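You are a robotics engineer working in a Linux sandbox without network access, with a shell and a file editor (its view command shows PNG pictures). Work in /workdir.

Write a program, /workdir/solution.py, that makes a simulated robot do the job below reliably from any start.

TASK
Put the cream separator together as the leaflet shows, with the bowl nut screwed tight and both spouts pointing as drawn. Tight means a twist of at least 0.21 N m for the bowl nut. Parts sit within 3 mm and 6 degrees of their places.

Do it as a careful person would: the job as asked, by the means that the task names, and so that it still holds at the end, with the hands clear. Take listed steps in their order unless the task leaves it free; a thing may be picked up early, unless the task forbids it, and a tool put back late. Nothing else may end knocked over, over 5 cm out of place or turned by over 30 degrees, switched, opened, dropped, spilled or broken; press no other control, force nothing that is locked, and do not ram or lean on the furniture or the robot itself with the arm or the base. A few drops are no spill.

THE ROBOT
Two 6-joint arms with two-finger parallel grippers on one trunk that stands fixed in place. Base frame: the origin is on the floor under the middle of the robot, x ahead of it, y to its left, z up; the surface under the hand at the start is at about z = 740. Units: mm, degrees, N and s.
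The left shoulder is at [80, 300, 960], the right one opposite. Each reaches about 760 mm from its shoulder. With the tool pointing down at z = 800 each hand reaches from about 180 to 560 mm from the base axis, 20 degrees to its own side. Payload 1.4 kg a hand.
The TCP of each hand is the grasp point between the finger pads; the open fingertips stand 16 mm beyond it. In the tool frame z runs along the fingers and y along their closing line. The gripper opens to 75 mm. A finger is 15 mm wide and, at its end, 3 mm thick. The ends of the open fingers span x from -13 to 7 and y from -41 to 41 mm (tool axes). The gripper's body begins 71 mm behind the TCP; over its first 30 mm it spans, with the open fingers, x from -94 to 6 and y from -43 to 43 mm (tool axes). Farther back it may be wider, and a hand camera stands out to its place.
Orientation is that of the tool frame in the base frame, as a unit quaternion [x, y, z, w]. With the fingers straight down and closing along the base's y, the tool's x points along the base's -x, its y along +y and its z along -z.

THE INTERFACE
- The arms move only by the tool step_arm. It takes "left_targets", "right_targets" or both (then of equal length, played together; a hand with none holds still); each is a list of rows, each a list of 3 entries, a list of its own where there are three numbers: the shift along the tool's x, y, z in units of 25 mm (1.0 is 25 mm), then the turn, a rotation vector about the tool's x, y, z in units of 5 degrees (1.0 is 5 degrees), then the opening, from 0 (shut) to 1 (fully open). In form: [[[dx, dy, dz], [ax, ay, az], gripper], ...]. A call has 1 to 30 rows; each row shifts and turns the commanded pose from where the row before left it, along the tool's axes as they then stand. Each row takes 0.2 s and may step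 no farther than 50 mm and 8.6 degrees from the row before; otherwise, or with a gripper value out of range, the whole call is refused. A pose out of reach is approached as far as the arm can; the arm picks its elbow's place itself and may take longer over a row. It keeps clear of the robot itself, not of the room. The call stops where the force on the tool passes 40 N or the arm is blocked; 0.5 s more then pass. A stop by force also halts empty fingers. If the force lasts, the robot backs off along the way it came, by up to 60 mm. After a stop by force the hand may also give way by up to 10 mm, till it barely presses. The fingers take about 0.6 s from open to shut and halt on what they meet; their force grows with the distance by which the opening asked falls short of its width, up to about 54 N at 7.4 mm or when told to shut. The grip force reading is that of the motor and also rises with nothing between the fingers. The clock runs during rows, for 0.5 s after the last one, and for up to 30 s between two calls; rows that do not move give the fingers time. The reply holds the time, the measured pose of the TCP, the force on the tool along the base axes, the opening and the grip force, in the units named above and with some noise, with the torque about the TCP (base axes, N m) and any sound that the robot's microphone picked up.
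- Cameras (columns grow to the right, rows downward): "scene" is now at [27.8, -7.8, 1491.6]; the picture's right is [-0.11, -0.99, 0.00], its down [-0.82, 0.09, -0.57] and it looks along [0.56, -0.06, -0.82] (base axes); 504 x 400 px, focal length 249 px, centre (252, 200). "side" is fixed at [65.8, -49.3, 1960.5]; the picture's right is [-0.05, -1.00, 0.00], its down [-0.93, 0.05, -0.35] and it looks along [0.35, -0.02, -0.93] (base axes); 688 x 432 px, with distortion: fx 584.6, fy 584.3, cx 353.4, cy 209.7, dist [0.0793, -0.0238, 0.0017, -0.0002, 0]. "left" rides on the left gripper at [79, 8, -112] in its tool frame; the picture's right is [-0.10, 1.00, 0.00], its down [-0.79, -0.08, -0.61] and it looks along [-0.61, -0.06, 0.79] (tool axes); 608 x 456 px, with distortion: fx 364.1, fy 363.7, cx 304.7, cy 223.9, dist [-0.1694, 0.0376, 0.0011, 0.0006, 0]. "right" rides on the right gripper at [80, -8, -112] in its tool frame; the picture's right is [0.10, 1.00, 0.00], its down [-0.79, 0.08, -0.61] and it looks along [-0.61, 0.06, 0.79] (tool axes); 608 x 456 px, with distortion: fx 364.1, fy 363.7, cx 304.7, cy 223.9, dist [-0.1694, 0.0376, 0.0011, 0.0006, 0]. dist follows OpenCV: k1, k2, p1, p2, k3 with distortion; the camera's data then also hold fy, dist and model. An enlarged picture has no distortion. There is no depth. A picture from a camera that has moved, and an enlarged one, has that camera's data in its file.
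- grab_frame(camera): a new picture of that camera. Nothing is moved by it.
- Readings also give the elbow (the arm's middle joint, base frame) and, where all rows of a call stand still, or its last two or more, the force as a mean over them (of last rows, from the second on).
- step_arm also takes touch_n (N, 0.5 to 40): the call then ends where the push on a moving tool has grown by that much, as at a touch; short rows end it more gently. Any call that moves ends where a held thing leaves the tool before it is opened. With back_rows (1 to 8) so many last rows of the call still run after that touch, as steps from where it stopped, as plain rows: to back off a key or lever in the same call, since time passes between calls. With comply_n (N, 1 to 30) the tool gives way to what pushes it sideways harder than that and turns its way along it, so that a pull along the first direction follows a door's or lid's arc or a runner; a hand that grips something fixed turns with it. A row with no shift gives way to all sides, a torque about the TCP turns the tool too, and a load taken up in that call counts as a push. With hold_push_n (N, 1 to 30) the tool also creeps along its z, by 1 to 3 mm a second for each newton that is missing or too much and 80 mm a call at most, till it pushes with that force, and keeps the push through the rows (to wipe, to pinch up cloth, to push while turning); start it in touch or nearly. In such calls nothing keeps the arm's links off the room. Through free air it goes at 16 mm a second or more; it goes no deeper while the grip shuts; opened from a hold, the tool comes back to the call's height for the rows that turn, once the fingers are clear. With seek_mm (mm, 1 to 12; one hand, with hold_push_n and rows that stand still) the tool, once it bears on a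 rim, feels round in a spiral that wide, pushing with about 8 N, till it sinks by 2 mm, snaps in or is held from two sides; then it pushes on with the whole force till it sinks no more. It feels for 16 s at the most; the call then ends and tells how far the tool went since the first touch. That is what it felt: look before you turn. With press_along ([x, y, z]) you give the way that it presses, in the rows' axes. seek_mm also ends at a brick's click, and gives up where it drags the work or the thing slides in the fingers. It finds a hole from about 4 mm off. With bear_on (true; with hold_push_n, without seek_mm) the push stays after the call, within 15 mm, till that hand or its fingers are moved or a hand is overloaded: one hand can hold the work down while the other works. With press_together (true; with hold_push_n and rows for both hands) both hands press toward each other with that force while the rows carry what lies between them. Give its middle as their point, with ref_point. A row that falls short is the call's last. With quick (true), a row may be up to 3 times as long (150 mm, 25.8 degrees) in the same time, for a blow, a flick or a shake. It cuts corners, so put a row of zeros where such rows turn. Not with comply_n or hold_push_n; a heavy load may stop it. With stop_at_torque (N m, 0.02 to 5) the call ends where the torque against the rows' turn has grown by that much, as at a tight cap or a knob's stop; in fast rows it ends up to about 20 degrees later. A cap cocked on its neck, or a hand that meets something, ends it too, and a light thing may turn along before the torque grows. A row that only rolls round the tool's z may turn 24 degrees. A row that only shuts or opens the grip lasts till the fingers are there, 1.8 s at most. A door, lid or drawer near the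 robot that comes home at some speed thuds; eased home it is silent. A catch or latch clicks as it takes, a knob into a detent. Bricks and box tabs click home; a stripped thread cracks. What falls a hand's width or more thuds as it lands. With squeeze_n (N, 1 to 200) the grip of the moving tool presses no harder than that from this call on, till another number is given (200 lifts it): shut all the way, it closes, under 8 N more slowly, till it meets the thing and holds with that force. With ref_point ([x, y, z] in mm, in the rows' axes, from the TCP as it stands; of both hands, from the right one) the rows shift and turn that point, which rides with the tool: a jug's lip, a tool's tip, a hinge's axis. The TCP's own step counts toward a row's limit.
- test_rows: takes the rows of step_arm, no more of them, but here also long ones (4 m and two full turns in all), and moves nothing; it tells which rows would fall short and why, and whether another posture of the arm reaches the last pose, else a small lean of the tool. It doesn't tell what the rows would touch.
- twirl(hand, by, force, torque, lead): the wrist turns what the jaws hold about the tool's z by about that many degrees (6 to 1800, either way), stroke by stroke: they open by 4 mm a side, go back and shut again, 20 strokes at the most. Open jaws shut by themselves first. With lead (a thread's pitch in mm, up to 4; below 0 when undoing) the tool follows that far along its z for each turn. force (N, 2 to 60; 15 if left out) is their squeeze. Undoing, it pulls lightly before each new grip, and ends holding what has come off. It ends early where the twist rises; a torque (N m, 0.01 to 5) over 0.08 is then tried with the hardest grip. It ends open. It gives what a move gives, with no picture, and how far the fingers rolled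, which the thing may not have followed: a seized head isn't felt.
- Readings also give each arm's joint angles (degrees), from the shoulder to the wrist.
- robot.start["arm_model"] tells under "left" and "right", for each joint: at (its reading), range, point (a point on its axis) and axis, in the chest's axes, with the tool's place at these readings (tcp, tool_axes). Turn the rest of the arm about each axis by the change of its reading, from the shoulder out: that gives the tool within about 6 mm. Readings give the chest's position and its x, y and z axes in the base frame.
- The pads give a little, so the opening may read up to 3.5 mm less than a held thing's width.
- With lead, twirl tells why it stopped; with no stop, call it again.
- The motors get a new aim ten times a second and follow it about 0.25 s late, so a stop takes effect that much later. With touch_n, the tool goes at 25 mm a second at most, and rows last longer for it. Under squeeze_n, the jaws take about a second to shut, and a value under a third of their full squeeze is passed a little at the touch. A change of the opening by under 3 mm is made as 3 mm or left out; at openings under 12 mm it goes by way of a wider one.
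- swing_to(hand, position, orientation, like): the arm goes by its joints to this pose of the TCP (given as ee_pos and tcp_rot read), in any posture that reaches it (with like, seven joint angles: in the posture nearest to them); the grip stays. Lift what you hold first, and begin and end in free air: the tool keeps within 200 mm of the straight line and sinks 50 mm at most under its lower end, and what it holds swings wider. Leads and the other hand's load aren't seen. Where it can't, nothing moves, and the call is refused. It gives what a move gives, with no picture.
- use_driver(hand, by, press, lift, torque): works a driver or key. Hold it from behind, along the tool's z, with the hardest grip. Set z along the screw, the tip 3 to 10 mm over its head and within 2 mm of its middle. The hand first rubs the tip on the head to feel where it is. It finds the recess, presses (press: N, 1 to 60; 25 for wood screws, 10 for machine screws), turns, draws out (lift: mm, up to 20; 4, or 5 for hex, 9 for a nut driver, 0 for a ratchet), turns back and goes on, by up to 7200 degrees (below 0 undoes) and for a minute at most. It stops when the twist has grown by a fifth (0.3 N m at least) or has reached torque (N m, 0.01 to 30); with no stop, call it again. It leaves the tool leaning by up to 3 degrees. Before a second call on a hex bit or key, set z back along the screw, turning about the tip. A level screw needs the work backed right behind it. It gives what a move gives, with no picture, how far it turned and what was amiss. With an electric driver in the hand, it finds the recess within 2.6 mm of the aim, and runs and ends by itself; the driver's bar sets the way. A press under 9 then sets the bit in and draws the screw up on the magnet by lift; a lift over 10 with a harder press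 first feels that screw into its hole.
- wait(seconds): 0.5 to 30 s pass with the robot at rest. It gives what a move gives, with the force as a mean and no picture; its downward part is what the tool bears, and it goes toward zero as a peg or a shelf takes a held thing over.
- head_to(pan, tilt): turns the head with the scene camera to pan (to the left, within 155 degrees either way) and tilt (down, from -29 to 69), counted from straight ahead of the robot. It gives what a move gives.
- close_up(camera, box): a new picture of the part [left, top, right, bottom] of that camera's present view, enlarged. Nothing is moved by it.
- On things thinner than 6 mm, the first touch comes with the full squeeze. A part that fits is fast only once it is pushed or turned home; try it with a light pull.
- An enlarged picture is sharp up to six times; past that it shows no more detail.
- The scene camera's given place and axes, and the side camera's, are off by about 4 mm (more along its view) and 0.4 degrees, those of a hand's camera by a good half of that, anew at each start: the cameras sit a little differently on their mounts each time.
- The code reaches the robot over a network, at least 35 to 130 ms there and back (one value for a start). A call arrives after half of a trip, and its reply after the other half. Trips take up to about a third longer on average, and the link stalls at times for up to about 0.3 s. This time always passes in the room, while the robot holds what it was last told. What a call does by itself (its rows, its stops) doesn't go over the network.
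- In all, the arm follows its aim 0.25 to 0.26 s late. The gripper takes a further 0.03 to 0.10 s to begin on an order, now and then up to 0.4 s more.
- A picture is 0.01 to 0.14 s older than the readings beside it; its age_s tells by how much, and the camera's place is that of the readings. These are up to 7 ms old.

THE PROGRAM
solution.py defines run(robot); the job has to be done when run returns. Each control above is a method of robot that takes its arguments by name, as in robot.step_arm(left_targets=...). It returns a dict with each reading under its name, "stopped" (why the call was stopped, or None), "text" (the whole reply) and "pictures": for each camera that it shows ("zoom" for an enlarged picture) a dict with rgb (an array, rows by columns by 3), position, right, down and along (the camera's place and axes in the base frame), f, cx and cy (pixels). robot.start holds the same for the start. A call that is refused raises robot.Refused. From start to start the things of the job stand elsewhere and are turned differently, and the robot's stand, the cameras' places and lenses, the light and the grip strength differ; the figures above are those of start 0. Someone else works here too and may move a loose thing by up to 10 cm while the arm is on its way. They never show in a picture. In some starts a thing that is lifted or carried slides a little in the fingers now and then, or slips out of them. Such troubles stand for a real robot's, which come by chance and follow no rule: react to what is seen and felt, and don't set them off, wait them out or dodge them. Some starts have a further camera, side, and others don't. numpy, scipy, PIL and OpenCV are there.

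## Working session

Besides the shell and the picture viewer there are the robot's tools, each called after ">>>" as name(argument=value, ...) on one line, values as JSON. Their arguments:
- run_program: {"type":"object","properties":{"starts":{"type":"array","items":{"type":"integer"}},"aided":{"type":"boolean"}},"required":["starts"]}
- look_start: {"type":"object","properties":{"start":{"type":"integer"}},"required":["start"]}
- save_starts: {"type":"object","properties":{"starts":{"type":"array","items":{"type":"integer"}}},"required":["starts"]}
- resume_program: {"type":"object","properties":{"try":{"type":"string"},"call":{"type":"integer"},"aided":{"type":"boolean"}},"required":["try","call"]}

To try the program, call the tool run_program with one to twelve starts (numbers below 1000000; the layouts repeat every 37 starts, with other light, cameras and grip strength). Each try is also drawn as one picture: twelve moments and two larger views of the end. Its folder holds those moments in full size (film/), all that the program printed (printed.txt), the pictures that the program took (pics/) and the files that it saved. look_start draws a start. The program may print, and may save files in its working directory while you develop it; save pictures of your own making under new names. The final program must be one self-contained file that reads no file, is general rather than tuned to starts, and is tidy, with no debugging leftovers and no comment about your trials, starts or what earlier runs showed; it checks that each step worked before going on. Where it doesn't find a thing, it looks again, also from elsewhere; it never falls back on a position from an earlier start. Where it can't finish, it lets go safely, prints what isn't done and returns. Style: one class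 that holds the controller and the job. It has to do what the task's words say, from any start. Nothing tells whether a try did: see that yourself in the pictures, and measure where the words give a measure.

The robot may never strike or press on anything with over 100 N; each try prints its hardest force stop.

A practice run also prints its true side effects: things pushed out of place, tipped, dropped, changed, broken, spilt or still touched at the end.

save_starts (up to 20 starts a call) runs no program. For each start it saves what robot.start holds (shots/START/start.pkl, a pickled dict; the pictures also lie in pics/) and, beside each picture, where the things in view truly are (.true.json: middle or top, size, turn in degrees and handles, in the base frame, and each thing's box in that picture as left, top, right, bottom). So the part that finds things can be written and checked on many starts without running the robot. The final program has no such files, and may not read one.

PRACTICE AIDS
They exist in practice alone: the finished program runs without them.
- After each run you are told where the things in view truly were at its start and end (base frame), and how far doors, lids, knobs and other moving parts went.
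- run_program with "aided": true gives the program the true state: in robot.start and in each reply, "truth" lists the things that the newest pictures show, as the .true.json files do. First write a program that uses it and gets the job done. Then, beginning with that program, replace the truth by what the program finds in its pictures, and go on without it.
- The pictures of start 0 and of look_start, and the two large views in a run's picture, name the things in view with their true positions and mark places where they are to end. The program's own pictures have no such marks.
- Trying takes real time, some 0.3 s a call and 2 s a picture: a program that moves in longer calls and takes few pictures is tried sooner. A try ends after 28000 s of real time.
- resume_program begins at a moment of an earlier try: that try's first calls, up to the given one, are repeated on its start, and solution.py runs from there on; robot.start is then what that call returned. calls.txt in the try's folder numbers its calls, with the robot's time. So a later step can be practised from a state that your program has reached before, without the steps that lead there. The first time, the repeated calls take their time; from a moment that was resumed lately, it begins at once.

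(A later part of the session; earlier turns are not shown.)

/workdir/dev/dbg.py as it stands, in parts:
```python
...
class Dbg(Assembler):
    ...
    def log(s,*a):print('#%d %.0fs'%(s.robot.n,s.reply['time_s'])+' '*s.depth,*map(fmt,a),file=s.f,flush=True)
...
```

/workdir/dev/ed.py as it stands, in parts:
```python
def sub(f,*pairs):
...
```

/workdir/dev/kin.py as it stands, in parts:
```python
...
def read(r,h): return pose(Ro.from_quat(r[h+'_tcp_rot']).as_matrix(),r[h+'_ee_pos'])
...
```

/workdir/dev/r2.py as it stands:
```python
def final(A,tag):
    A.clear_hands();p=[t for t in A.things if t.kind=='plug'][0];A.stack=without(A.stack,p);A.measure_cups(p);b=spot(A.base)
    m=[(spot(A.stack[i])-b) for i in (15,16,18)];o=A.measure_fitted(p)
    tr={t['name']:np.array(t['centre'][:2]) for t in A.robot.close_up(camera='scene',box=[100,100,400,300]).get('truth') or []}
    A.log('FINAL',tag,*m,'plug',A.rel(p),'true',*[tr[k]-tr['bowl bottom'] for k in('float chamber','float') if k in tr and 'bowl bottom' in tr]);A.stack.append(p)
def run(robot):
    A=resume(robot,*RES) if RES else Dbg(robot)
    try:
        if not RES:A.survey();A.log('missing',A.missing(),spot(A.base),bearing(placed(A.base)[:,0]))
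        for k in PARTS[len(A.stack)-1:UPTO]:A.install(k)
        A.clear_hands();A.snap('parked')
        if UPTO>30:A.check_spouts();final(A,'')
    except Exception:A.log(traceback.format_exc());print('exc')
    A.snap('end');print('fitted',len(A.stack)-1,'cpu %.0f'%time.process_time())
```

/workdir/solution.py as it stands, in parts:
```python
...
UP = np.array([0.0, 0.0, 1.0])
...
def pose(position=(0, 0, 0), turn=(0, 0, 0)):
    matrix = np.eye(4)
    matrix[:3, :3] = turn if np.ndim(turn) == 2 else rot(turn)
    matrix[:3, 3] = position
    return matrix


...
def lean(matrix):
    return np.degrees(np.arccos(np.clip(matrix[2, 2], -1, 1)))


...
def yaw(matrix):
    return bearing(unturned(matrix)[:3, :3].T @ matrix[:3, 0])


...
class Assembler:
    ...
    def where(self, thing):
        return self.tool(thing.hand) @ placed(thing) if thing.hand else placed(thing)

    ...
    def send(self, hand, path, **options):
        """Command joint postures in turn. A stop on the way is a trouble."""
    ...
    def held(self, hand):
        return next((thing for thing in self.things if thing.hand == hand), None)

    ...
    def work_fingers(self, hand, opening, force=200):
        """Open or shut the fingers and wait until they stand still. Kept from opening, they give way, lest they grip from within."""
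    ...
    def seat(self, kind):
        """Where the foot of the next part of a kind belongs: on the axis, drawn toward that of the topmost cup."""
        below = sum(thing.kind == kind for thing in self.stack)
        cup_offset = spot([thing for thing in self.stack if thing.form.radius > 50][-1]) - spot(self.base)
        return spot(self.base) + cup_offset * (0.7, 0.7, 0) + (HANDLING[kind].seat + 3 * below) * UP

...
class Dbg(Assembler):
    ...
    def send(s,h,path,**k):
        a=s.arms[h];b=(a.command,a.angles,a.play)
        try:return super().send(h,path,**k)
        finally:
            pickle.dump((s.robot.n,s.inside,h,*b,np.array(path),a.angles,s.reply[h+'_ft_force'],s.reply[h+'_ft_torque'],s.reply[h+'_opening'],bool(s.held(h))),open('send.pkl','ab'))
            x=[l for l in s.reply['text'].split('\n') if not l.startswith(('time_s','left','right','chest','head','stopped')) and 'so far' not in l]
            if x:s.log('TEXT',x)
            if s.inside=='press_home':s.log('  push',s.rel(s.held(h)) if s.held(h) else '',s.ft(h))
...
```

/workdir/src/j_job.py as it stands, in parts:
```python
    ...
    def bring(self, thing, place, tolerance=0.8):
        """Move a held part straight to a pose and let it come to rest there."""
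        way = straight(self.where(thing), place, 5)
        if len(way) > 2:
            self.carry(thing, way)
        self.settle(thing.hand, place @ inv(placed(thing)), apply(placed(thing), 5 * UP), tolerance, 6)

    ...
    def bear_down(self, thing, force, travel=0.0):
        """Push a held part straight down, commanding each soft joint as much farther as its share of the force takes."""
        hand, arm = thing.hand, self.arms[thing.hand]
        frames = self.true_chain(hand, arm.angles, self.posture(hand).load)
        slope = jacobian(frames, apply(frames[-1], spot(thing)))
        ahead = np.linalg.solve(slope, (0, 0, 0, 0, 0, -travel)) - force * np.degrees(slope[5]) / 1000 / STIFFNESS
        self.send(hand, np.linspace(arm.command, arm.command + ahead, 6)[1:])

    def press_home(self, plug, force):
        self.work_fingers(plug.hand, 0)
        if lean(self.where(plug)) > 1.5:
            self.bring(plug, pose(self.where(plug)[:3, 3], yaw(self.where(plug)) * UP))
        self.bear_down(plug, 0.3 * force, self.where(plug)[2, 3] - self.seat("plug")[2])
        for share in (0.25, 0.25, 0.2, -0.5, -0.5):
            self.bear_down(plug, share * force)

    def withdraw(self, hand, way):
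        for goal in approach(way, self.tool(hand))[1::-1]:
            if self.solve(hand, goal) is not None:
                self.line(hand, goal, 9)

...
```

```bash
cd /workdir/dev; python - <<'E'
import glob,re,collections
C=collections.Counter()
for d in sorted(glob.glob('../runs/0[234]*/log.txt')):
    t=open(d).read()
    for k,m in enumerate(re.finditer(r'press_home plug (\d+)\n((?:.*(?:push|work_fingers|settle|!! press|TEXT).*\n)*)',t)):
        b='blocked' in m.group(2);C[int(m.group(1)),b]+=1
        P=re.findall(r'push \[ *\S+ +\S+ +([\d.]+) *\].*F\[ *\S+ +\S+ +(\S+?) *\]',m.group(2))
        if k==0 and d[8:11]>='024' and d[8:11]!='039':print(d[8:-8],m.group(1),' '.join('%.0f@%.0f'%(float(a),float(f)) for a,f in P),'B'*b,end=' | ' if C.total()%2 else '\n')
print(sorted(C.items()))
E
grep -n "def forget" -A6 ../src/*.py;  grep -n "def held" -A3 ../src/*.py; grep -n "def settle" -A24 ../src/g_move.py
```

```text
024_start20 24 239@9 226@12 223@18 218@20 226@13 230@1  | 024_start21 24 229@7 227@14 224@18 218@22 227@12 230@3  | 024_start22 24 233@9 226@12 225@18 218@22 226@10 229@-1  | 024_start23 24 239@10 237@13 223@17 219@20 226@11 230@-1 
024_start26 24 239@11 226@11 223@19 217@21 226@12 230@1 
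024_start7 24 239@12 232@12 227@18 221@22 228@10 230@-3  | 026_start25 24 238@11 224@13 222@16 214@20 224@11 229@-1 
026_start27 24 239@11 235@13 223@18 216@21 225@10 230@1  | 026_start28 24 239@11 229@13 223@17 220@22 227@12 230@-3 
026_start29 24 231@10 229@14 223@19 217@22 226@11 230@4  | 026_start3 24 239@9 237@14 228@17 222@21 226@8 230@-2 
026_start30 24 239@7 237@16 224@17 220@23 226@11 229@0  | 026_start31 24 233@10 229@13 224@16 218@21 226@11 230@2 
026_start32 24 240@11 237@13 225@16 220@21 227@12 230@2  | 029_start33 24 238@9 235@13 222@17 218@23 224@9 229@1 
029_start34 24 232@8 227@12 221@18 217@20 226@12 230@-3  | 029_start38 24 239@10 236@11 232@18 218@21 224@13 228@-0 
029_start40 24 235@8 227@9 225@17 220@21 227@13 231@2  | 033_start37 24 240@10 226@12 225@18 218@20 226@11 228@-2 
034_start37 24 234@10 228@10 226@18 220@20 227@10 229@-2  | 034_start39 24 238@10 234@12 224@16 217@21 225@12 229@-0 
034_start42 24 231@10 228@11 222@15 218@18 224@10 230@2  | 034_start43 24 229@8 227@12 225@17 219@22 227@11 230@-2 
034_start44 24 240@11 230@12 225@17 220@21 227@10 229@1  | 034_start45 24 239@11 231@12 224@17 220@22 226@12 230@-3 
034_start46 24 240@10 238@17 230@17 219@20 227@13 230@0  | 034_start47 24 239@12 237@14 224@18 218@22 226@12 229@2 
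034_start48 24 240@10 237@14 223@18 218@21 226@13 230@-0  | 034_start49 24 234@7 228@11 227@17 220@21 228@12 229@1 
037_start71 24 234@8 225@12 223@16 218@21 225@11 229@-2  | 037_start72 24 238@10 224@12 222@16 214@18 224@12 229@1 
037_start73 24 239@8 226@13 223@17 216@21 225@12 230@2  | 037_start74 24 241@12 240@14 226@18 221@22 228@10 230@0 
037_start75 24 239@8 236@13 221@16 218@21 225@13 229@-3  | 037_start76 24 238@11 235@15 225@17 215@19 225@11 230@3 
037_start77 24 233@6 231@10 224@18 220@19 226@9 230@-1  | 037_start79 24 230@8 225@13 222@14 216@19 224@11 229@0 
037_start81 24 234@10 228@12 226@19 221@24 228@13 230@-0  | 037_start82 24 240@10 238@14 225@17 220@22 227@11 230@-1 
038_start75 24 238@10 234@12 221@18 217@22 224@11 229@2  | 038_start78 24 241@10 229@14 228@18 222@22 228@11 230@2 
038_start79 24 230@8 224@10 222@15 218@21 224@11 229@2  | 038_start80 24 240@8 238@16 221@19 215@20 224@12 227@-3 
038_start83 24 238@10 231@12 224@19 219@21 227@12 230@-1  | 038_start84 24 239@10 237@16 223@18 218@22 226@11 230@-2 
038_start85 24 239@11 237@14 231@16 217@20 225@10 229@2  | 038_start86 24 229@6 228@12 224@19 220@22 227@12 229@0 
038_start88 24 239@9 225@12 223@17 218@22 225@11 229@-1  | 038_start89 24 238@9 236@15 226@15 216@20 225@11 230@-1 
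040_start100 23 239@10 237@13 233@18 217@19 226@10 230@2  | 041_start100 18 239@8 238@12 236@15 234@18 238@12 240@1 
[((18, False), 1), ((23, False), 1), ((24, False), 93), ((26, False), 7), ((26, True), 8), ((28, False), 4), ((30, False), 4), ((30, True), 3), ((32, False), 1), ((32, True), 5), ((34, False), 2), ((34, True), 19), ((36, True), 1)]
../src/g_move.py:158:    def forget(self, thing):
../src/g_move.py-159-        self.things, self.stack = without(self.things, thing), without(self.stack, thing)
../src/g_move.py-160-
../src/g_move.py-161-    def work_fingers(self, hand, opening, force=200):
../src/g_move.py-162-        """Open or shut the fingers and wait until they stand still. Kept from opening, they give way, lest they grip from within."""
../src/g_move.py-163-        arm = self.arms[hand]
../src/g_move.py-164-        arm.opening = float(opening)
../src/g_move.py:155:    def held(self, hand):
../src/g_move.py-156-        return next((thing for thing in self.things if thing.hand == hand), None)
../src/g_move.py-157-
../src/g_move.py-158-    def forget(self, thing):
97:    def settle(self, hand, goal, point, tolerance=0.7, tries=10):
98-        """Edge a point of the tool up to its goal, each time with the few joints that help most. Returns what is left."""
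99-        arm, weights = self.arms[hand], np.array([1.5, 1.5, 1, 1, 1, 0.7])
100-        masks, spent = grid(*[(0, 1)] * 6), np.zeros(3)
101-        for _ in range(tries):
102-            tool = self.tool(hand)
103-            error = np.r_[rotvec(goal @ inv(tool)), apply(goal, point) - apply(tool, point)]
104-            if norm(error[3:5]) < tolerance and abs(error[5]) < 1.5 * tolerance and norm(error[:3]) < max(1, tolerance):
105-                break
106-            frames = chain(hand, arm.angles)
107-            slope = jacobian(frames, apply(frames[-1], point))
108-            slopes = slope * weights[:, None] * masks[:, None]
109-            moves = np.linalg.solve(slopes.mT @ slopes + 0.15 * np.eye(6), (slopes.mT @ (error * weights))[..., None])
110-            costs = (((slopes @ moves)[..., 0] - error * weights) ** 2).sum(1)
111-            moves = moves[..., 0]
112-            move = 0.8 * moves[np.argmin(costs + (0.15 * moves**2 + 0.04 * masks + 0.08 * (moves * arm.play < 0)).sum(1))]
113-            self.send(hand, [arm.command + move + (move != 0) * (np.sign(move) * STICTION - arm.play)])
114-            spent += slope[3:] @ move - apply(self.tool(hand), point) + apply(tool, point)
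115-            if norm(spent) > 10:
116-                break
117-        return apply(goal, point) - apply(self.tool(hand), point)
118-
119-    def route(self, hand, goal):
120-        """A path to a posture that rises clear of everything, stepping aside at either end where something is overhead."""
121-        arm = self.arms[hand]
```

```bash
cd /workdir/dev; python - <<'E'
from ed import sub
sub('j_job','min(28 + 4 * len(self.tried), 38)','min(22 + 4 * len(self.tried), 34)',
('    def press_home(self, plug, force):','    def withdraw('),'''    def press_home(self, plug, force):
        """Push the plug into its socket and ease off again, also where the arm stops as blocked."""
        hand, arm = plug.hand, self.arms[plug.hand]
        self.work_fingers(hand, 0)
        if lean(self.where(plug)) > 1.5:
            self.bring(plug, pose(self.where(plug)[:3, 3], yaw(self.where(plug)) * UP))
        unloaded = arm.command - arm.angles
        try:
            self.bear_down(plug, 0.3 * force, self.where(plug)[2, 3] - self.seat("plug")[2])
            for share in (0.25, 0.25, 0.2, -0.5, -0.5):
                self.bear_down(plug, share * force)
        except Trouble:
            if not self.held(hand):
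                raise
            self.send(hand, [arm.angles + unloaded])

''')
E
grep -n "def press_home" -A24 ../src/j_job.py
sh mk.sh r2.py "RES=('039_start100',1194)
_ph=Dbg.press_home
Dbg.press_home=lambda s,p,f:_ph(s,p,37 if len(s.tried)==1 else f)"; python -m py_compile ../solution.py
```

```text
203:    def press_home(self, plug, force):
204-        """Push the plug into its socket and ease off again, also where the arm stops as blocked."""
205-        hand, arm = plug.hand, self.arms[plug.hand]
206-        self.work_fingers(hand, 0)
207-        if lean(self.where(plug)) > 1.5:
208-            self.bring(plug, pose(self.where(plug)[:3, 3], yaw(self.where(plug)) * UP))
209-        unloaded = arm.command - arm.angles
210-        try:
211-            self.bear_down(plug, 0.3 * force, self.where(plug)[2, 3] - self.seat("plug")[2])
212-            for share in (0.25, 0.25, 0.2, -0.5, -0.5):
213-                self.bear_down(plug, share * force)
214-        except Trouble:
215-            if not self.held(hand):
216-                raise
217-            self.send(hand, [arm.angles + unloaded])
218-
219-    def withdraw(self, hand, way):
220-        for goal in approach(way, self.tool(hand))[1::-1]:
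221-            if self.solve(hand, goal) is not None:
222-                self.line(hand, goal, 9)
223-
224-    def let_go(self, thing):
225-        """Open the fingers and draw the hand back to where it sees the part."""
226-        hand = thing.hand
227-        locate(thing, self.where(thing)).hand = None
```

>>> resume_program(try="039_start100", call=1194, aided=true)

```text
start 100: the program ran to its end; ended at 2034 s after 94 calls; force stops 0; side effects: none; picture: runs/042_start100/film.png
truly, at the start (base frame, mm): bowl bottom middle [565.0, -322.0, 780.0], turned -4.0 degrees; rubber ring middle [474.0, -137.0, 751.0], turned -61.0 degrees; distributor cone middle [460.0, -412.0, 759.0], turned -49.0 degrees; cone disc middle [252.0, -170.0, 768.0], turned -85.0 degrees; cone disc middle [259.0, -252.0, 768.0], turned -85.0 degrees; cone disc middle [265.0, -334.0, 768.0], turned -85.0 degrees; cone disc middle [272.0, -415.0, 768.0], turned -85.0 degrees; cone disc middle [334.0, -164.0, 768.0], turned -85.0 degrees; cone disc middle [340.0, -245.0, 768.0], turned -85.0 degrees; cone disc middle [354.0, -409.0, 768.0], turned -85.0 degrees; necked disc middle [347.0, -327.0, 773.0], turned -85.0 degrees; bowl hood middle [692.0, -66.0, 769.0], turned 9.0 degrees; milk spout middle [577.0, 276.0, 769.0], turned -139.0 degrees; cream spout middle [332.0, 401.0, 757.0], turned -54.0 degrees; float chamber middle [281.0, 178.0, 761.0], turned -171.0 degrees; float middle [279.0, 60.0, 753.0], turned -176.0 degrees
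truly, at the end (base frame, mm): milk spout middle [450.0, 63.0, 874.0], turned 91.0 degrees; cream spout middle [451.0, -3.0, 914.0], turned -90.0 degrees; float chamber middle [450.0, 31.0, 945.0], turned 160.0 degrees; milk tank middle [451.0, 30.0, 1002.0], turned 43.0 degrees; tank stopper middle [450.0, 30.0, 1016.0], turned -56.0 degrees; drying board middle [303.0, -289.0, 759.0], turned -85.0 degrees; ring rest middle [473.0, -137.0, 744.0], turned -61.0 degrees; leaflet middle [767.0, -336.0, 873.0], turned -92.0 degrees
fitted 19 cpu 49
```

```bash
cd /workdir/dev; grep -v "stack \[\| at \[" ../runs/042_start100/log.txt | cut -c1-170 | tail -n +18
```

```text
#1226 1958s   press_home plug 37
#1227 1960s    work_fingers left 0 -> 16.50
#1228 1961s      push [ -4.3   3.1 237.5] lean [-0.4  0.1] F[-2.2  0.9 12.3] T[-0.05, 0.01, 0.05] o16.5
#1229 1963s      push [ -8.2   4.4 230.4] lean [ 0.7 -0.7] F[-1.   0.3 19.7] T[-0.08, -0.1, 0.0] o16.5
#1230 1964s      push [ -9.8   6.1 215. ] lean [ 2.3 -1.9] F[ 3.1 -1.2 24. ] T[-0.2, -0.08, -0.03] o16.5
#1231 1967s      push [  3.4  -3.7 229.8] lean [-0.9  0.6] F[-2.7  1.6  6.5] T[0.05, 0.18, 0.03] o16.3
#1232 1967s      push [  1.7  -2.1 229.5] lean [-0.6  0.2] F[0.1 0.7 0.1] T[-0.09, -0.04, 0.03] o16.3
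#1232 1967s   centre plug
#1236 1969s       tank [ -1.2   1.7 220. ] lean [-0.  0.]
#1242 1976s      settle 6 [-0.3  0.2  1.2] [-0.2 -0.2  0.2]
#1245 1976s       tank [  0.4  -1.2 219.7] lean [ 0.3 -0.1]
#1251 1982s      settle 6 [ 1.2 -0.8  1. ] [-0.2 -0.3 -0. ]
#1254 1982s       tank [ -2.4   0.9 220. ] lean [ 0.4 -0.2]
#1258 1987s      settle 4 [ 1.9 -1.2  1.6] [-0.3 -0.3  0. ]
#1261 1987s       tank [ -2.6   1.2 220.2] lean [ 0.5 -0.4]
#1264 1992s      settle 3 [0.2 0.4 0.5] [-0.1 -0.1  0.1]
#1267 1992s       tank [ -1.7   0.3 220.7] lean [ 0.4 -0.2]
#1267 1992s   let_go plug
#1268 1994s    work_fingers left 38 -> 38.40
#1273 1997s     see plug pic1274 0.72 0.41 0.66 [ -0.7   0.  229.7] lean [ 0.  -0.3]
#1273 1997s  accept plug -> True
#1275 2004s work_fingers left 14.00 -> 14.40
#1278 2004s    tank [ -0.3  -0.1 219.6] lean [-0.1 -0. ]
#1281 2004s    tank [ -0.   -0.1 219.6] lean [-0.2 -0. ]
#1284 2004s    tank [  0.2  -0.2 219.7] lean [-0.3 -0. ]
#1287 2004s    tank [  0.4  -0.1 219.8] lean [-0.3 -0. ]
#1287 2004s   see plug pic1288 0.51 0.41 0.67 [ -0.5  -0.1 230.3] lean [-0.3 -0.3]
#1288 2004s FINAL  [  0.3   0.3 157. ] [ -0.4   0.4 184. ] [  0.3  -0.2 219.8] plug [ -0.5  -0.1 230.3] lean [-0.3 -0.3] true
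```

```bash
cd /workdir; cp -r src dev/src_043; cat src/[a-z]_*.py > solution.py; cp solution.py dev/sol_043.py; python -m py_compile solution.py; grep -n "Dbg\|pickle\|truth\|\.log(\|open(" solution.py | head
```

```text
540:    return cv2.transform(np.log(logs, out=logs), np.array([[1 / 3, 1 / 3, 1 / 3], [1, -1, 0], [0.5, 0.5, -1]]))
```

>>> run_program(starts=[102,103,104,105,106,107,108,109,110,111,112,113], aided=false)

```text
start 102: the program ran to its end; ended at 1416 s after 1013 calls; force stops 0; side effects: none; picture: runs/043_start102/film.png
truly, at the start (base frame, mm): bowl bottom middle [536.0, -199.0, 780.0], turned -64.0 degrees; rubber ring middle [466.0, -367.0, 751.0], turned -92.0 degrees; distributor cone middle [566.0, -344.0, 759.0], turned 140.0 degrees; cone disc middle [286.0, -251.0, 768.0], turned -88.0 degrees; cone disc middle [289.0, -333.0, 768.0], turned -88.0 degrees; cone disc middle [292.0, -415.0, 768.0], turned -88.0 degrees; cone disc middle [295.0, -497.0, 768.0], turned -88.0 degrees; cone disc middle [368.0, -248.0, 768.0], turned -88.0 degrees; cone disc middle [371.0, -330.0, 768.0], turned -88.0 degrees; cone disc middle [377.0, -493.0, 768.0], turned -88.0 degrees; necked disc middle [374.0, -412.0, 773.0], turned -88.0 degrees; bowl hood middle [568.0, -545.0, 769.0], turned 36.0 degrees; milk spout middle [552.0, 128.0, 769.0], turned -166.0 degrees; cream spout middle [297.0, 282.0, 757.0], turned 82.0 degrees; float chamber middle [307.0, 77.0, 761.0], turned 10.0 degrees; float middle [229.0, -57.0, 753.0], turned -120.0 degrees
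truly, at the end (base frame, mm): bowl bottom middle [450.0, -70.0, 886.0], turned -36.0 degrees; rubber ring middle [450.0, -71.0, 853.0], turned 4.0 degrees; distributor cone middle [450.0, -70.0, 882.0], turned 155.0 degrees; cone disc middle [449.0, -70.0, 887.0], turned -110.0 degrees; cone disc middle [449.0, -69.0, 884.0], turned -29.0 degrees; cone disc middle [450.0, -69.0, 881.0], turned -99.0 degrees; cone disc middle [449.0, -70.0, 878.0], turned -29.0 degrees; cone disc middle [450.0, -69.0, 875.0], turned -81.0 degrees; cone disc middle [449.0, -70.0, 872.0], turned -81.0 degrees; cone disc middle [449.0, -69.0, 869.0], turned -41.0 degrees; necked disc middle [449.0, -70.0, 895.0], turned -51.0 degrees; bowl hood middle [450.0, -70.0, 884.0], turned 73.0 degrees; milk spout middle [450.0, -37.0, 874.0], turned 91.0 degrees; cream spout middle [450.0, -102.0, 914.0], turned -90.0 degrees; float chamber middle [451.0, -70.0, 945.0], turned -19.0 degrees; float middle [451.0, -69.0, 947.0], turned 171.0 degrees
The separator is put together.

start 103: the program ran to its end; ended at 1420 s after 1017 calls; force stops 0; side effects: none; picture: runs/043_start103/film.png
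truly, at the start (base frame, mm): bowl bottom middle [603.0, -117.0, 780.0], turned 33.0 degrees; rubber ring middle [509.0, -344.0, 751.0], turned -99.0 degrees; distributor cone middle [579.0, -266.0, 759.0], turned 95.0 degrees; cone disc middle [283.0, -249.0, 768.0], turned -87.0 degrees; cone disc middle [287.0, -331.0, 768.0], turned -87.0 degrees; cone disc middle [291.0, -413.0, 768.0], turned -87.0 degrees; cone disc middle [295.0, -495.0, 768.0], turned -87.0 degrees; cone disc middle [365.0, -245.0, 768.0], turned -87.0 degrees; cone disc middle [369.0, -327.0, 768.0], turned -87.0 degrees; cone disc middle [376.0, -491.0, 768.0], turned -87.0 degrees; necked disc middle [373.0, -409.0, 773.0], turned -87.0 degrees; bowl hood middle [475.0, -440.0, 769.0], turned -26.0 degrees; milk spout middle [647.0, 74.0, 769.0], turned 143.0 degrees; cream spout middle [312.0, 295.0, 757.0], turned -91.0 degrees; float chamber middle [274.0, 79.0, 761.0], turned 43.0 degrees; float middle [448.0, 124.0, 753.0], turned -68.0 degrees
truly, at the end (base frame, mm): bowl bottom middle [450.0, -70.0, 886.0], turned 23.0 degrees; rubber ring middle [451.0, -70.0, 853.0], turned -149.0 degrees; distributor cone middle [450.0, -70.0, 882.0], turned 112.0 degrees; cone disc middle [450.0, -70.0, 887.0], turned -111.0 degrees; cone disc middle [450.0, -70.0, 884.0], turned -33.0 degrees; cone disc middle [449.0, -70.0, 881.0], turned -102.0 degrees; cone disc middle [450.0, -70.0, 878.0], turned -30.0 degrees; cone disc middle [450.0, -70.0, 875.0], turned -81.0 degrees; cone disc middle [451.0, -70.0, 872.0], turned -81.0 degrees; cone disc middle [450.0, -70.0, 869.0], turned -37.0 degrees; necked disc middle [450.0, -70.0, 895.0], turned -49.0 degrees; bowl hood middle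 [450.0, -71.0, 884.0], turned 13.0 degrees; milk spout middle [450.0, -37.0, 874.0], turned 89.0 degrees; cream spout middle [450.0, -104.0, 914.0], turned -91.0 degrees; float chamber middle [450.0, -71.0, 945.0], turned 15.0 degrees; float middle [450.0, -69.0, 947.0], turned -80.0 degrees
The separator is put together.

start 104: the program ran to its end; ended at 1500 s after 1057 calls; force stops 0; side effects: none; picture: runs/043_start104/film.png
truly, at the start (base frame, mm): bowl bottom middle [546.0, -268.0, 780.0], turned 29.0 degrees; rubber ring middle [567.0, -415.0, 751.0], turned -90.0 degrees; distributor cone middle [486.0, -547.0, 759.0], turned -92.0 degrees; cone disc middle [310.0, -297.0, 768.0], turned -93.0 degrees; cone disc middle [307.0, -379.0, 768.0], turned -93.0 degrees; cone disc middle [303.0, -461.0, 768.0], turned -93.0 degrees; cone disc middle [299.0, -543.0, 768.0], turned -93.0 degrees; cone disc middle [392.0, -301.0, 768.0], turned -93.0 degrees; cone disc middle [389.0, -382.0, 768.0], turned -93.0 degrees; cone disc middle [381.0, -546.0, 768.0], turned -93.0 degrees; necked disc middle [385.0, -464.0, 773.0], turned -93.0 degrees; bowl hood middle [680.0, -207.0, 769.0], turned -62.0 degrees; milk spout middle [562.0, 69.0, 769.0], turned 129.0 degrees; cream spout middle [354.0, 323.0, 757.0], turned 124.0 degrees; float chamber middle [354.0, 40.0, 761.0], turned -94.0 degrees; float middle [346.0, -162.0, 753.0], turned -45.0 degrees
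truly, at the end (base frame, mm): bowl bottom middle [500.0, -120.0, 886.0], turned 23.0 degrees; rubber ring middle [500.0, -120.0, 853.0], turned -4.0 degrees; distributor cone middle [500.0, -120.0, 882.0], turned -55.0 degrees; cone disc middle [501.0, -119.0, 878.0], turned -90.0 degrees; cone disc middle [501.0, -120.0, 881.0], turned -56.0 degrees; cone disc middle [501.0, -119.0, 884.0], turned -105.0 degrees; cone disc middle [501.0, -119.0, 887.0], turned -35.0 degrees; cone disc middle [501.0, -120.0, 869.0], turned -84.0 degrees; cone disc middle [501.0, -119.0, 872.0], turned -106.0 degrees; cone disc middle [500.0, -119.0, 875.0], turned -45.0 degrees; necked disc middle [500.0, -119.0, 895.0], turned -54.0 degrees; bowl hood middle [499.0, -120.0, 884.0], turned -68.0 degrees; milk spout middle [500.0, -88.0, 874.0], turned 91.0 degrees; cream spout middle [501.0, -155.0, 914.0], turned -89.0 degrees; float chamber middle [501.0, -121.0, 945.0], turned -121.0 degrees; float middle [501.0, -122.0, 947.0], turned -55.0 degrees
The separator is put together.

start 105: the program ran to its end; ended at 1442 s after 1014 calls; force stops 0; side effects: none; picture: runs/043_start105/film.png
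truly, at the start (base frame, mm): bowl bottom middle [474.0, -225.0, 780.0], turned -104.0 degrees; rubber ring middle [544.0, -371.0, 751.0], turned -85.0 degrees; distributor cone middle [375.0, -588.0, 759.0], turned -83.0 degrees; cone disc middle [300.0, -237.0, 768.0], turned -90.0 degrees; cone disc middle [299.0, -319.0, 768.0], turned -90.0 degrees; cone disc middle [299.0, -401.0, 768.0], turned -90.0 degrees; cone disc middle [298.0, -483.0, 768.0], turned -90.0 degrees; cone disc middle [382.0, -238.0, 768.0], turned -90.0 degrees; cone disc middle [381.0, -320.0, 768.0], turned -90.0 degrees; cone disc middle [380.0, -484.0, 768.0], turned -90.0 degrees; necked disc middle [381.0, -402.0, 773.0], turned -90.0 degrees; bowl hood middle [646.0, -375.0, 769.0], turned -95.0 degrees; milk spout middle [621.0, 102.0, 769.0], turned 107.0 degrees; cream spout middle [431.0, 387.0, 757.0], turned 91.0 degrees; float chamber middle [412.0, 118.0, 761.0], turned -49.0 degrees; float middle [348.0, -10.0, 753.0], turned 3.0 degrees
truly, at the end (base frame, mm): bowl bottom middle [500.0, -70.0, 886.0], turned -96.0 degrees; rubber ring middle [499.0, -70.0, 853.0], turned -23.0 degrees; distributor cone middle [500.0, -70.0, 882.0], turned -24.0 degrees; cone disc middle [500.0, -70.0, 878.0], turned -101.0 degrees; cone disc middle [499.0, -70.0, 881.0], turned -31.0 degrees; cone disc middle [500.0, -70.0, 884.0], turned -99.0 degrees; cone disc middle [499.0, -70.0, 887.0], turned -31.0 degrees; cone disc middle [499.0, -70.0, 869.0], turned -81.0 degrees; cone disc middle [500.0, -70.0, 872.0], turned -91.0 degrees; cone disc middle [499.0, -69.0, 875.0], turned -40.0 degrees; necked disc middle [500.0, -70.0, 895.0], turned -42.0 degrees; bowl hood middle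 [500.0, -69.0, 884.0], turned 144.0 degrees; milk spout middle [502.0, -37.0, 874.0], turned 88.0 degrees; cream spout middle [501.0, -103.0, 914.0], turned -90.0 degrees; float chamber middle [502.0, -71.0, 945.0], turned -69.0 degrees; float middle [501.0, -70.0, 947.0], turned -16.0 degrees
The separator is put together.

start 106: the program ran to its end; ended at 1444 s after 927 calls; force stops 0; side effects: none; picture: runs/043_start106/film.png
truly, at the start (base frame, mm): bowl bottom middle [456.0, -87.0, 780.0], turned -100.0 degrees; rubber ring middle [499.0, -187.0, 751.0], turned -54.0 degrees; distributor cone middle [619.0, 37.0, 759.0], turned 56.0 degrees; cone disc middle [260.0, -56.0, 768.0], turned -89.0 degrees; cone disc middle [261.0, -138.0, 768.0], turned -89.0 degrees; cone disc middle [262.0, -220.0, 768.0], turned -89.0 degrees; cone disc middle [264.0, -302.0, 768.0], turned -89.0 degrees; cone disc middle [342.0, -55.0, 768.0], turned -89.0 degrees; cone disc middle [343.0, -137.0, 768.0], turned -89.0 degrees; cone disc middle [346.0, -301.0, 768.0], turned -89.0 degrees; necked disc middle [344.0, -219.0, 773.0], turned -89.0 degrees; bowl hood middle [550.0, -297.0, 769.0], turned -69.0 degrees; milk spout middle [586.0, 266.0, 769.0], turned 166.0 degrees; cream spout middle [297.0, 511.0, 757.0], turned -177.0 degrees; float chamber middle [326.0, 285.0, 761.0], turned 6.0 degrees; float middle [273.0, 58.0, 753.0], turned 38.0 degrees
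truly, at the end (base frame, mm): bowl bottom middle [450.0, 80.0, 886.0], turned -97.0 degrees; rubber ring middle [451.0, 80.0, 853.0], turned -28.0 degrees; distributor cone middle [449.0, 80.0, 882.0], turned 69.0 degrees; cone disc middle [450.0, 80.0, 887.0], turned -63.0 degrees; cone disc middle [450.0, 80.0, 884.0], turned -63.0 degrees; cone disc middle [450.0, 81.0, 881.0], turned -16.0 degrees; cone disc middle [449.0, 80.0, 878.0], turned -60.0 degrees; cone disc middle [449.0, 80.0, 875.0], turned -77.0 degrees; cone disc middle [450.0, 80.0, 872.0], turned -7.0 degrees; cone disc middle [449.0, 81.0, 869.0], turned -26.0 degrees; necked disc middle [449.0, 80.0, 895.0], turned -99.0 degrees; bowl hood middle [450.0, 80.0, 884.0], turned -35.0 degrees; milk spout middle [451.0, 112.0, 874.0], turned 88.0 degrees; cream spout middle [449.0, 47.0, 914.0], turned -90.0 degrees; float chamber middle [450.0, 80.0, 945.0], turned -3.0 degrees; float middle [451.0, 82.0, 947.0], turned 69.0 degrees
The separator is put together.

start 107: the program ran to its end; ended at 1573 s after 1079 calls; force stops 0; side effects: none; picture: runs/043_start107/film.png
truly, at the start (base frame, mm): bowl bottom middle [492.0, -229.0, 780.0], turned -95.0 degrees; rubber ring middle [494.0, -349.0, 751.0], turned -79.0 degrees; distributor cone middle [574.0, -379.0, 759.0], turned 5.0 degrees; cone disc middle [307.0, -251.0, 768.0], turned -88.0 degrees; cone disc middle [309.0, -333.0, 768.0], turned -88.0 degrees; cone disc middle [312.0, -415.0, 768.0], turned -88.0 degrees; cone disc middle [314.0, -497.0, 768.0], turned -88.0 degrees; cone disc middle [389.0, -249.0, 768.0], turned -88.0 degrees; cone disc middle [391.0, -331.0, 768.0], turned -88.0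 degrees; cone disc middle [396.0, -495.0, 768.0], turned -88.0 degrees; necked disc middle [393.0, -413.0, 773.0], turned -88.0 degrees; bowl hood middle [614.0, -279.0, 769.0], turned -120.0 degrees; milk spout middle [676.0, 124.0, 769.0], turned 76.0 degrees; cream spout middle [351.0, 338.0, 757.0], turned -76.0 degrees; float chamber middle [360.0, 97.0, 761.0], turned -18.0 degrees; float middle [318.0, -155.0, 753.0], turned 16.0 degrees
truly, at the end (base frame, mm): bowl bottom middle [500.0, -70.0, 886.0], turned -97.0 degrees; rubber ring middle [500.0, -69.0, 853.0], turned 0.0 degrees; distributor cone middle [500.0, -70.0, 882.0], turned 26.0 degrees; cone disc middle [500.0, -69.0, 887.0], turned -117.0 degrees; cone disc middle [500.0, -69.0, 884.0], turned -47.0 degrees; cone disc middle [501.0, -69.0, 881.0], turned -97.0 degrees; cone disc middle [500.0, -70.0, 878.0], turned -37.0 degrees; cone disc middle [500.0, -70.0, 875.0], turned -87.0 degrees; cone disc middle [501.0, -70.0, 872.0], turned -106.0 degrees; cone disc middle [500.0, -69.0, 869.0], turned -46.0 degrees; necked disc middle [500.0, -69.0, 895.0], turned -60.0 degrees; bowl hood middle [501.0, -70.0, 884.0], turned 129.0 degrees; milk spout middle [503.0, -37.0, 874.0], turned 87.0 degrees; cream spout middle [501.0, -103.0, 914.0], turned -90.0 degrees; float chamber middle [500.0, -70.0, 945.0], turned -38.0 degrees; float middle [500.0, -70.0, 947.0], turned -3.0 degrees
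The separator is put together.

start 108: the program ran to its end; ended at 638 s after 424 calls; force stops 0; side effects: none; picture: runs/043_start108/film.png
truly, at the start (base frame, mm): bowl bottom middle [551.0, -392.0, 780.0], turned 53.0 degrees; rubber ring middle [514.0, -242.0, 751.0], turned -62.0 degrees; distributor cone middle [399.0, -508.0, 759.0], turned 77.0 degrees; cone disc middle [327.0, -137.0, 768.0], turned -90.0 degrees; cone disc middle [327.0, -219.0, 768.0], turned -90.0 degrees; cone disc middle [327.0, -301.0, 768.0], turned -90.0 degrees; cone disc middle [327.0, -383.0, 768.0], turned -90.0 degrees; cone disc middle [409.0, -137.0, 768.0], turned -90.0 degrees; cone disc middle [409.0, -219.0, 768.0], turned -90.0 degrees; cone disc middle [409.0, -383.0, 768.0], turned -90.0 degrees; necked disc middle [409.0, -301.0, 773.0], turned -90.0 degrees; bowl hood middle [552.0, -110.0, 769.0], turned 22.0 degrees; milk spout middle [648.0, 198.0, 769.0], turned 179.0 degrees; cream spout middle [343.0, 431.0, 757.0], turned 174.0 degrees; float chamber middle [343.0, 251.0, 761.0], turned 40.0 degrees; float middle [479.0, 178.0, 753.0], turned -158.0 degrees
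truly, at the end (base frame, mm): bowl bottom middle [500.0, 30.0, 886.0], turned 90.0 degrees; rubber ring middle [500.0, 30.0, 853.0], turned 39.0 degrees; distributor cone middle [500.0, 30.0, 882.0], turned 146.0 degrees; cone disc middle [327.0, -148.0, 770.0], turned 111.0 degrees; cone disc middle [327.0, -219.0, 768.0], turned -90.0 degrees; cone disc middle [327.0, -301.0, 768.0], turned -90.0 degrees; cone disc middle [327.0, -383.0, 768.0], turned -90.0 degrees; cone disc middle [500.0, 30.0, 869.0], turned -72.0 degrees; cone disc middle [500.0, 30.0, 872.0], turned -38.0 degrees; cone disc middle [500.0, 29.0, 875.0], turned -50.0 degrees; necked disc middle [409.0, -301.0, 773.0], turned -90.0 degrees; bowl hood middle [552.0, -110.0, 769.0], turned 22.0 degrees; milk spout middle [648.0, 198.0, 769.0], turned 179.0 degrees; cream spout middle [343.0, 431.0, 757.0], turned 174.0 degrees; float chamber middle [343.0, 251.0, 761.0], turned 40.0 degrees; float middle [479.0, 178.0, 753.0], turned -158.0 degrees
Stopped: disc: it is not where it was expected. Not done: disc, disc, disc, disc, neck, hood, nut, milk, cream, chamber, float, tank, plug, the last check of the spouts

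start 109: the program ran to its end; ended at 1605 s after 1042 calls; force stops 0; side effects: none; picture: runs/043_start109/film.png
truly, at the start (base frame, mm): bowl bottom middle [556.0, -180.0, 780.0], turned -62.0 degrees; rubber ring middle [440.0, -275.0, 751.0], turned -99.0 degrees; distributor cone middle [447.0, -502.0, 759.0], turned -60.0 degrees; cone disc middle [269.0, -184.0, 768.0], turned -94.0 degrees; cone disc middle [263.0, -265.0, 768.0], turned -94.0 degrees; cone disc middle [257.0, -347.0, 768.0], turned -94.0 degrees; cone disc middle [252.0, -429.0, 768.0], turned -94.0 degrees; cone disc middle [351.0, -189.0, 768.0], turned -94.0 degrees; cone disc middle [345.0, -271.0, 768.0], turned -94.0 degrees; cone disc middle [334.0, -435.0, 768.0], turned -94.0 degrees; necked disc middle [339.0, -353.0, 773.0], turned -94.0 degrees; bowl hood middle [555.0, -354.0, 769.0], turned 24.0 degrees; milk spout middle [632.0, 129.0, 769.0], turned -150.0 degrees; cream spout middle [369.0, 335.0, 757.0], turned -96.0 degrees; float chamber middle [343.0, 139.0, 761.0], turned 84.0 degrees; float middle [304.0, -42.0, 753.0], turned -17.0 degrees
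truly, at the end (base frame, mm): bowl bottom middle [450.0, -20.0, 886.0], turned -36.0 degrees; rubber ring middle [449.0, -20.0, 853.0], turned -143.0 degrees; distributor cone middle [450.0, -20.0, 882.0], turned 1.0 degrees; cone disc middle [449.0, -20.0, 878.0], turned -74.0 degrees; cone disc middle [450.0, -20.0, 881.0], turned -64.0 degrees; cone disc middle [449.0, -19.0, 884.0], turned -149.0 degrees; cone disc middle [449.0, -20.0, 887.0], turned -75.0 degrees; cone disc middle [450.0, -20.0, 869.0], turned -83.0 degrees; cone disc middle [450.0, -20.0, 872.0], turned -95.0 degrees; cone disc middle [449.0, -20.0, 875.0], turned -42.0 degrees; necked disc middle [450.0, -19.0, 895.0], turned -56.0 degrees; bowl hood middle [449.0, -20.0, 884.0], turned 33.0 degrees; milk spout middle [449.0, 13.0, 874.0], turned 91.0 degrees; cream spout middle [450.0, -53.0, 914.0], turned -92.0 degrees; float chamber middle [452.0, -21.0, 945.0], turned 69.0 degrees; float middle [451.0, -20.0, 947.0], turned -40.0 degrees
The separator is put together.

start 110: the program ran to its end; ended at 1608 s after 1110 calls; force stops 0; side effects: none; picture: runs/043_start110/film.png
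truly, at the start (base frame, mm): bowl bottom middle [360.0, -18.0, 780.0], turned -13.0 degrees; rubber ring middle [532.0, -179.0, 751.0], turned -93.0 degrees; distributor cone middle [660.0, -148.0, 759.0], turned 77.0 degrees; cone disc middle [346.0, -122.0, 768.0], turned -95.0 degrees; cone disc middle [339.0, -203.0, 768.0], turned -95.0 degrees; cone disc middle [331.0, -285.0, 768.0], turned -95.0 degrees; cone disc middle [324.0, -367.0, 768.0], turned -95.0 degrees; cone disc middle [428.0, -129.0, 768.0], turned -95.0 degrees; cone disc middle [420.0, -211.0, 768.0], turned -95.0 degrees; cone disc middle [406.0, -374.0, 768.0], turned -95.0 degrees; necked disc middle [413.0, -292.0, 773.0], turned -95.0 degrees; bowl hood middle [572.0, -308.0, 769.0], turned 129.0 degrees; milk spout middle [608.0, 248.0, 769.0], turned 176.0 degrees; cream spout middle [398.0, 573.0, 757.0], turned 32.0 degrees; float chamber middle [363.0, 282.0, 761.0], turned -53.0 degrees; float middle [633.0, -8.0, 753.0], turned 162.0 degrees
truly, at the end (base frame, mm): bowl bottom middle [500.0, 80.0, 886.0], turned 24.0 degrees; rubber ring middle [499.0, 80.0, 853.0], turned -155.0 degrees; distributor cone middle [499.0, 80.0, 882.0], turned 89.0 degrees; cone disc middle [500.0, 80.0, 878.0], turned -74.0 degrees; cone disc middle [499.0, 81.0, 881.0], turned -63.0 degrees; cone disc middle [499.0, 81.0, 884.0], turned -123.0 degrees; cone disc middle [500.0, 81.0, 887.0], turned -104.0 degrees; cone disc middle [499.0, 81.0, 869.0], turned -74.0 degrees; cone disc middle [499.0, 80.0, 872.0], turned -32.0 degrees; cone disc middle [499.0, 80.0, 875.0], turned -53.0 degrees; necked disc middle [500.0, 81.0, 895.0], turned -115.0 degrees; bowl hood middle [500.0, 81.0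, 884.0], turned 130.0 degrees; milk spout middle [501.0, 113.0, 874.0], turned 89.0 degrees; cream spout middle [500.0, 47.0, 914.0], turned -89.0 degrees; float chamber middle [500.0, 81.0, 945.0], turned -75.0 degrees; float middle [499.0, 80.0, 947.0], turned 152.0 degrees
The separator is put together.

start 111: the program ran to its end; ended at 1543 s after 1074 calls; force stops 0; side effects: none; picture: runs/043_start111/film.png
truly, at the start (base frame, mm): bowl bottom middle [608.0, -280.0, 780.0], turned 97.0 degrees; rubber ring middle [480.0, -379.0, 751.0], turned -68.0 degrees; distributor cone middle [558.0, -528.0, 759.0], turned 40.0 degrees; cone disc middle [301.0, -315.0, 768.0], turned -92.0 degrees; cone disc middle [298.0, -397.0, 768.0], turned -92.0 degrees; cone disc middle [295.0, -479.0, 768.0], turned -92.0 degrees; cone disc middle [292.0, -561.0, 768.0], turned -92.0 degrees; cone disc middle [383.0, -318.0, 768.0], turned -92.0 degrees; cone disc middle [380.0, -400.0, 768.0], turned -92.0 degrees; cone disc middle [374.0, -564.0, 768.0], turned -92.0 degrees; necked disc middle [377.0, -482.0, 773.0], turned -92.0 degrees; bowl hood middle [604.0, -399.0, 769.0], turned -117.0 degrees; milk spout middle [571.0, 56.0, 769.0], turned -14.0 degrees; cream spout middle [348.0, 353.0, 757.0], turned -100.0 degrees; float chamber middle [393.0, 67.0, 761.0], turned -179.0 degrees; float middle [293.0, -104.0, 753.0], turned -144.0 degrees
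truly, at the end (base frame, mm): bowl bottom middle [450.0, -120.0, 886.0], turned 143.0 degrees; rubber ring middle [450.0, -120.0, 853.0], turned 0.0 degrees; distributor cone middle [450.0, -121.0, 882.0], turned 74.0 degrees; cone disc middle [450.0, -121.0, 878.0], turned -72.0 degrees; cone disc middle [450.0, -121.0, 881.0], turned -43.0 degrees; cone disc middle [450.0, -121.0, 884.0], turned -95.0 degrees; cone disc middle [450.0, -121.0, 887.0], turned -46.0 degrees; cone disc middle [451.0, -121.0, 869.0], turned -74.0 degrees; cone disc middle [450.0, -121.0, 872.0], turned -86.0 degrees; cone disc middle [450.0, -121.0, 875.0], turned -38.0 degrees; necked disc middle [450.0, -120.0, 895.0], turned -54.0 degrees; bowl hood middle [450.0, -121.0, 884.0], turned -88.0 degrees; milk spout middle [449.0, -88.0, 874.0], turned 92.0 degrees; cream spout middle [450.0, -153.0, 914.0], turned -89.0 degrees; float chamber middle [450.0, -120.0, 945.0], turned 163.0 degrees; float middle [451.0, -120.0, 947.0], turned -163.0 degrees
The separator is put together.

start 112: the program ran to its end; ended at 1673 s after 1157 calls; force stops 0; side effects: none; picture: runs/043_start112/film.png
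truly, at the start (base frame, mm): bowl bottom middle [500.0, -180.0, 780.0], turned -82.0 degrees; rubber ring middle [552.0, -318.0, 751.0], turned -103.0 degrees; distributor cone middle [652.0, -285.0, 759.0], turned 166.0 degrees; cone disc middle [330.0, -217.0, 768.0], turned -90.0 degrees; cone disc middle [330.0, -299.0, 768.0], turned -90.0 degrees; cone disc middle [330.0, -381.0, 768.0], turned -90.0 degrees; cone disc middle [329.0, -463.0, 768.0], turned -90.0 degrees; cone disc middle [412.0, -218.0, 768.0], turned -90.0 degrees; cone disc middle [412.0, -300.0, 768.0], turned -90.0 degrees; cone disc middle [411.0, -464.0, 768.0], turned -90.0 degrees; necked disc middle [412.0, -382.0, 773.0], turned -90.0 degrees; bowl hood middle [704.0, -66.0, 769.0], turned -152.0 degrees; milk spout middle [666.0, 166.0, 769.0], turned -36.0 degrees; cream spout middle [357.0, 379.0, 757.0], turned -86.0 degrees; float chamber middle [340.0, 194.0, 761.0], turned -113.0 degrees; float middle [486.0, 190.0, 753.0], turned -26.0 degrees
truly, at the end (base frame, mm): bowl bottom middle [500.0, -20.0, 886.0], turned -95.0 degrees; rubber ring middle [499.0, -20.0, 853.0], turned -128.0 degrees; distributor cone middle [500.0, -20.0, 882.0], turned -169.0 degrees; cone disc middle [500.0, -20.0, 878.0], turned -112.0 degrees; cone disc middle [499.0, -20.0, 881.0], turned -32.0 degrees; cone disc middle [500.0, -21.0, 884.0], turned -90.0 degrees; cone disc middle [500.0, -20.0, 887.0], turned -41.0 degrees; cone disc middle [500.0, -20.0, 869.0], turned -79.0 degrees; cone disc middle [500.0, -19.0, 872.0], turned -101.0 degrees; cone disc middle [500.0, -20.0, 875.0], turned -51.0 degrees; necked disc middle [500.0, -21.0, 895.0], turned -112.0 degrees; bowl hood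 middle [499.0, -20.0, 884.0], turned -151.0 degrees; milk spout middle [500.0, 13.0, 874.0], turned 90.0 degrees; cream spout middle [500.0, -53.0, 914.0], turned -91.0 degrees; float chamber middle [502.0, -20.0, 945.0], turned -136.0 degrees; float middle [502.0, -20.0, 947.0], turned -57.0 degrees
The separator is put together.

start 113: the program ran to its end; ended at 1722 s after 1176 calls; force stops 1, the hardest at 40 N; side effects: none; picture: runs/043_start113/film.png
truly, at the start (base frame, mm): bowl bottom middle [542.0, -292.0, 780.0], turned -131.0 degrees; rubber ring middle [539.0, -139.0, 751.0], turned -121.0 degrees; distributor cone middle [407.0, -466.0, 759.0], turned 53.0 degrees; cone disc middle [310.0, -68.0, 768.0], turned -91.0 degrees; cone disc middle [309.0, -150.0, 768.0], turned -91.0 degrees; cone disc middle [308.0, -232.0, 768.0], turned -91.0 degrees; cone disc middle [307.0, -314.0, 768.0], turned -91.0 degrees; cone disc middle [392.0, -69.0, 768.0], turned -91.0 degrees; cone disc middle [391.0, -151.0, 768.0], turned -91.0 degrees; cone disc middle [389.0, -315.0, 768.0], turned -91.0 degrees; necked disc middle [390.0, -233.0, 773.0], turned -91.0 degrees; bowl hood middle [728.0, 6.0, 769.0], turned -11.0 degrees; milk spout middle [748.0, 192.0, 769.0], turned -15.0 degrees; cream spout middle [345.0, 435.0, 757.0], turned -77.0 degrees; float chamber middle [442.0, 214.0, 762.0], turned 85.0 degrees; float middle [620.0, -29.0, 753.0], turned 47.0 degrees
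truly, at the end (base frame, mm): bowl bottom middle [500.0, 80.0, 886.0], turned -96.0 degrees; rubber ring middle [500.0, 79.0, 853.0], turned -142.0 degrees; distributor cone middle [500.0, 79.0, 882.0], turned 148.0 degrees; cone disc middle [500.0, 79.0, 878.0], turned -64.0 degrees; cone disc middle [500.0, 79.0, 881.0], turned -69.0 degrees; cone disc middle [500.0, 79.0, 884.0], turned -141.0 degrees; cone disc middle [500.0, 80.0, 887.0], turned -62.0 degrees; cone disc middle [500.0, 79.0, 869.0], turned -78.0 degrees; cone disc middle [501.0, 80.0, 872.0], turned -39.0 degrees; cone disc middle [501.0, 80.0, 875.0], turned -77.0 degrees; necked disc middle [500.0, 80.0, 895.0], turned -93.0 degrees; bowl hood middle [500.0, 81.0, 884.0], turned 55.0 degrees; milk spout middle [501.0, 113.0, 874.0], turned 89.0 degrees; cream spout middle [501.0, 48.0, 914.0], turned -90.0 degrees; float chamber middle [501.0, 82.0, 945.0], turned 63.0 degrees; float middle [500.0, 81.0, 947.0], turned 27.0 degrees
The separator is put together.
```

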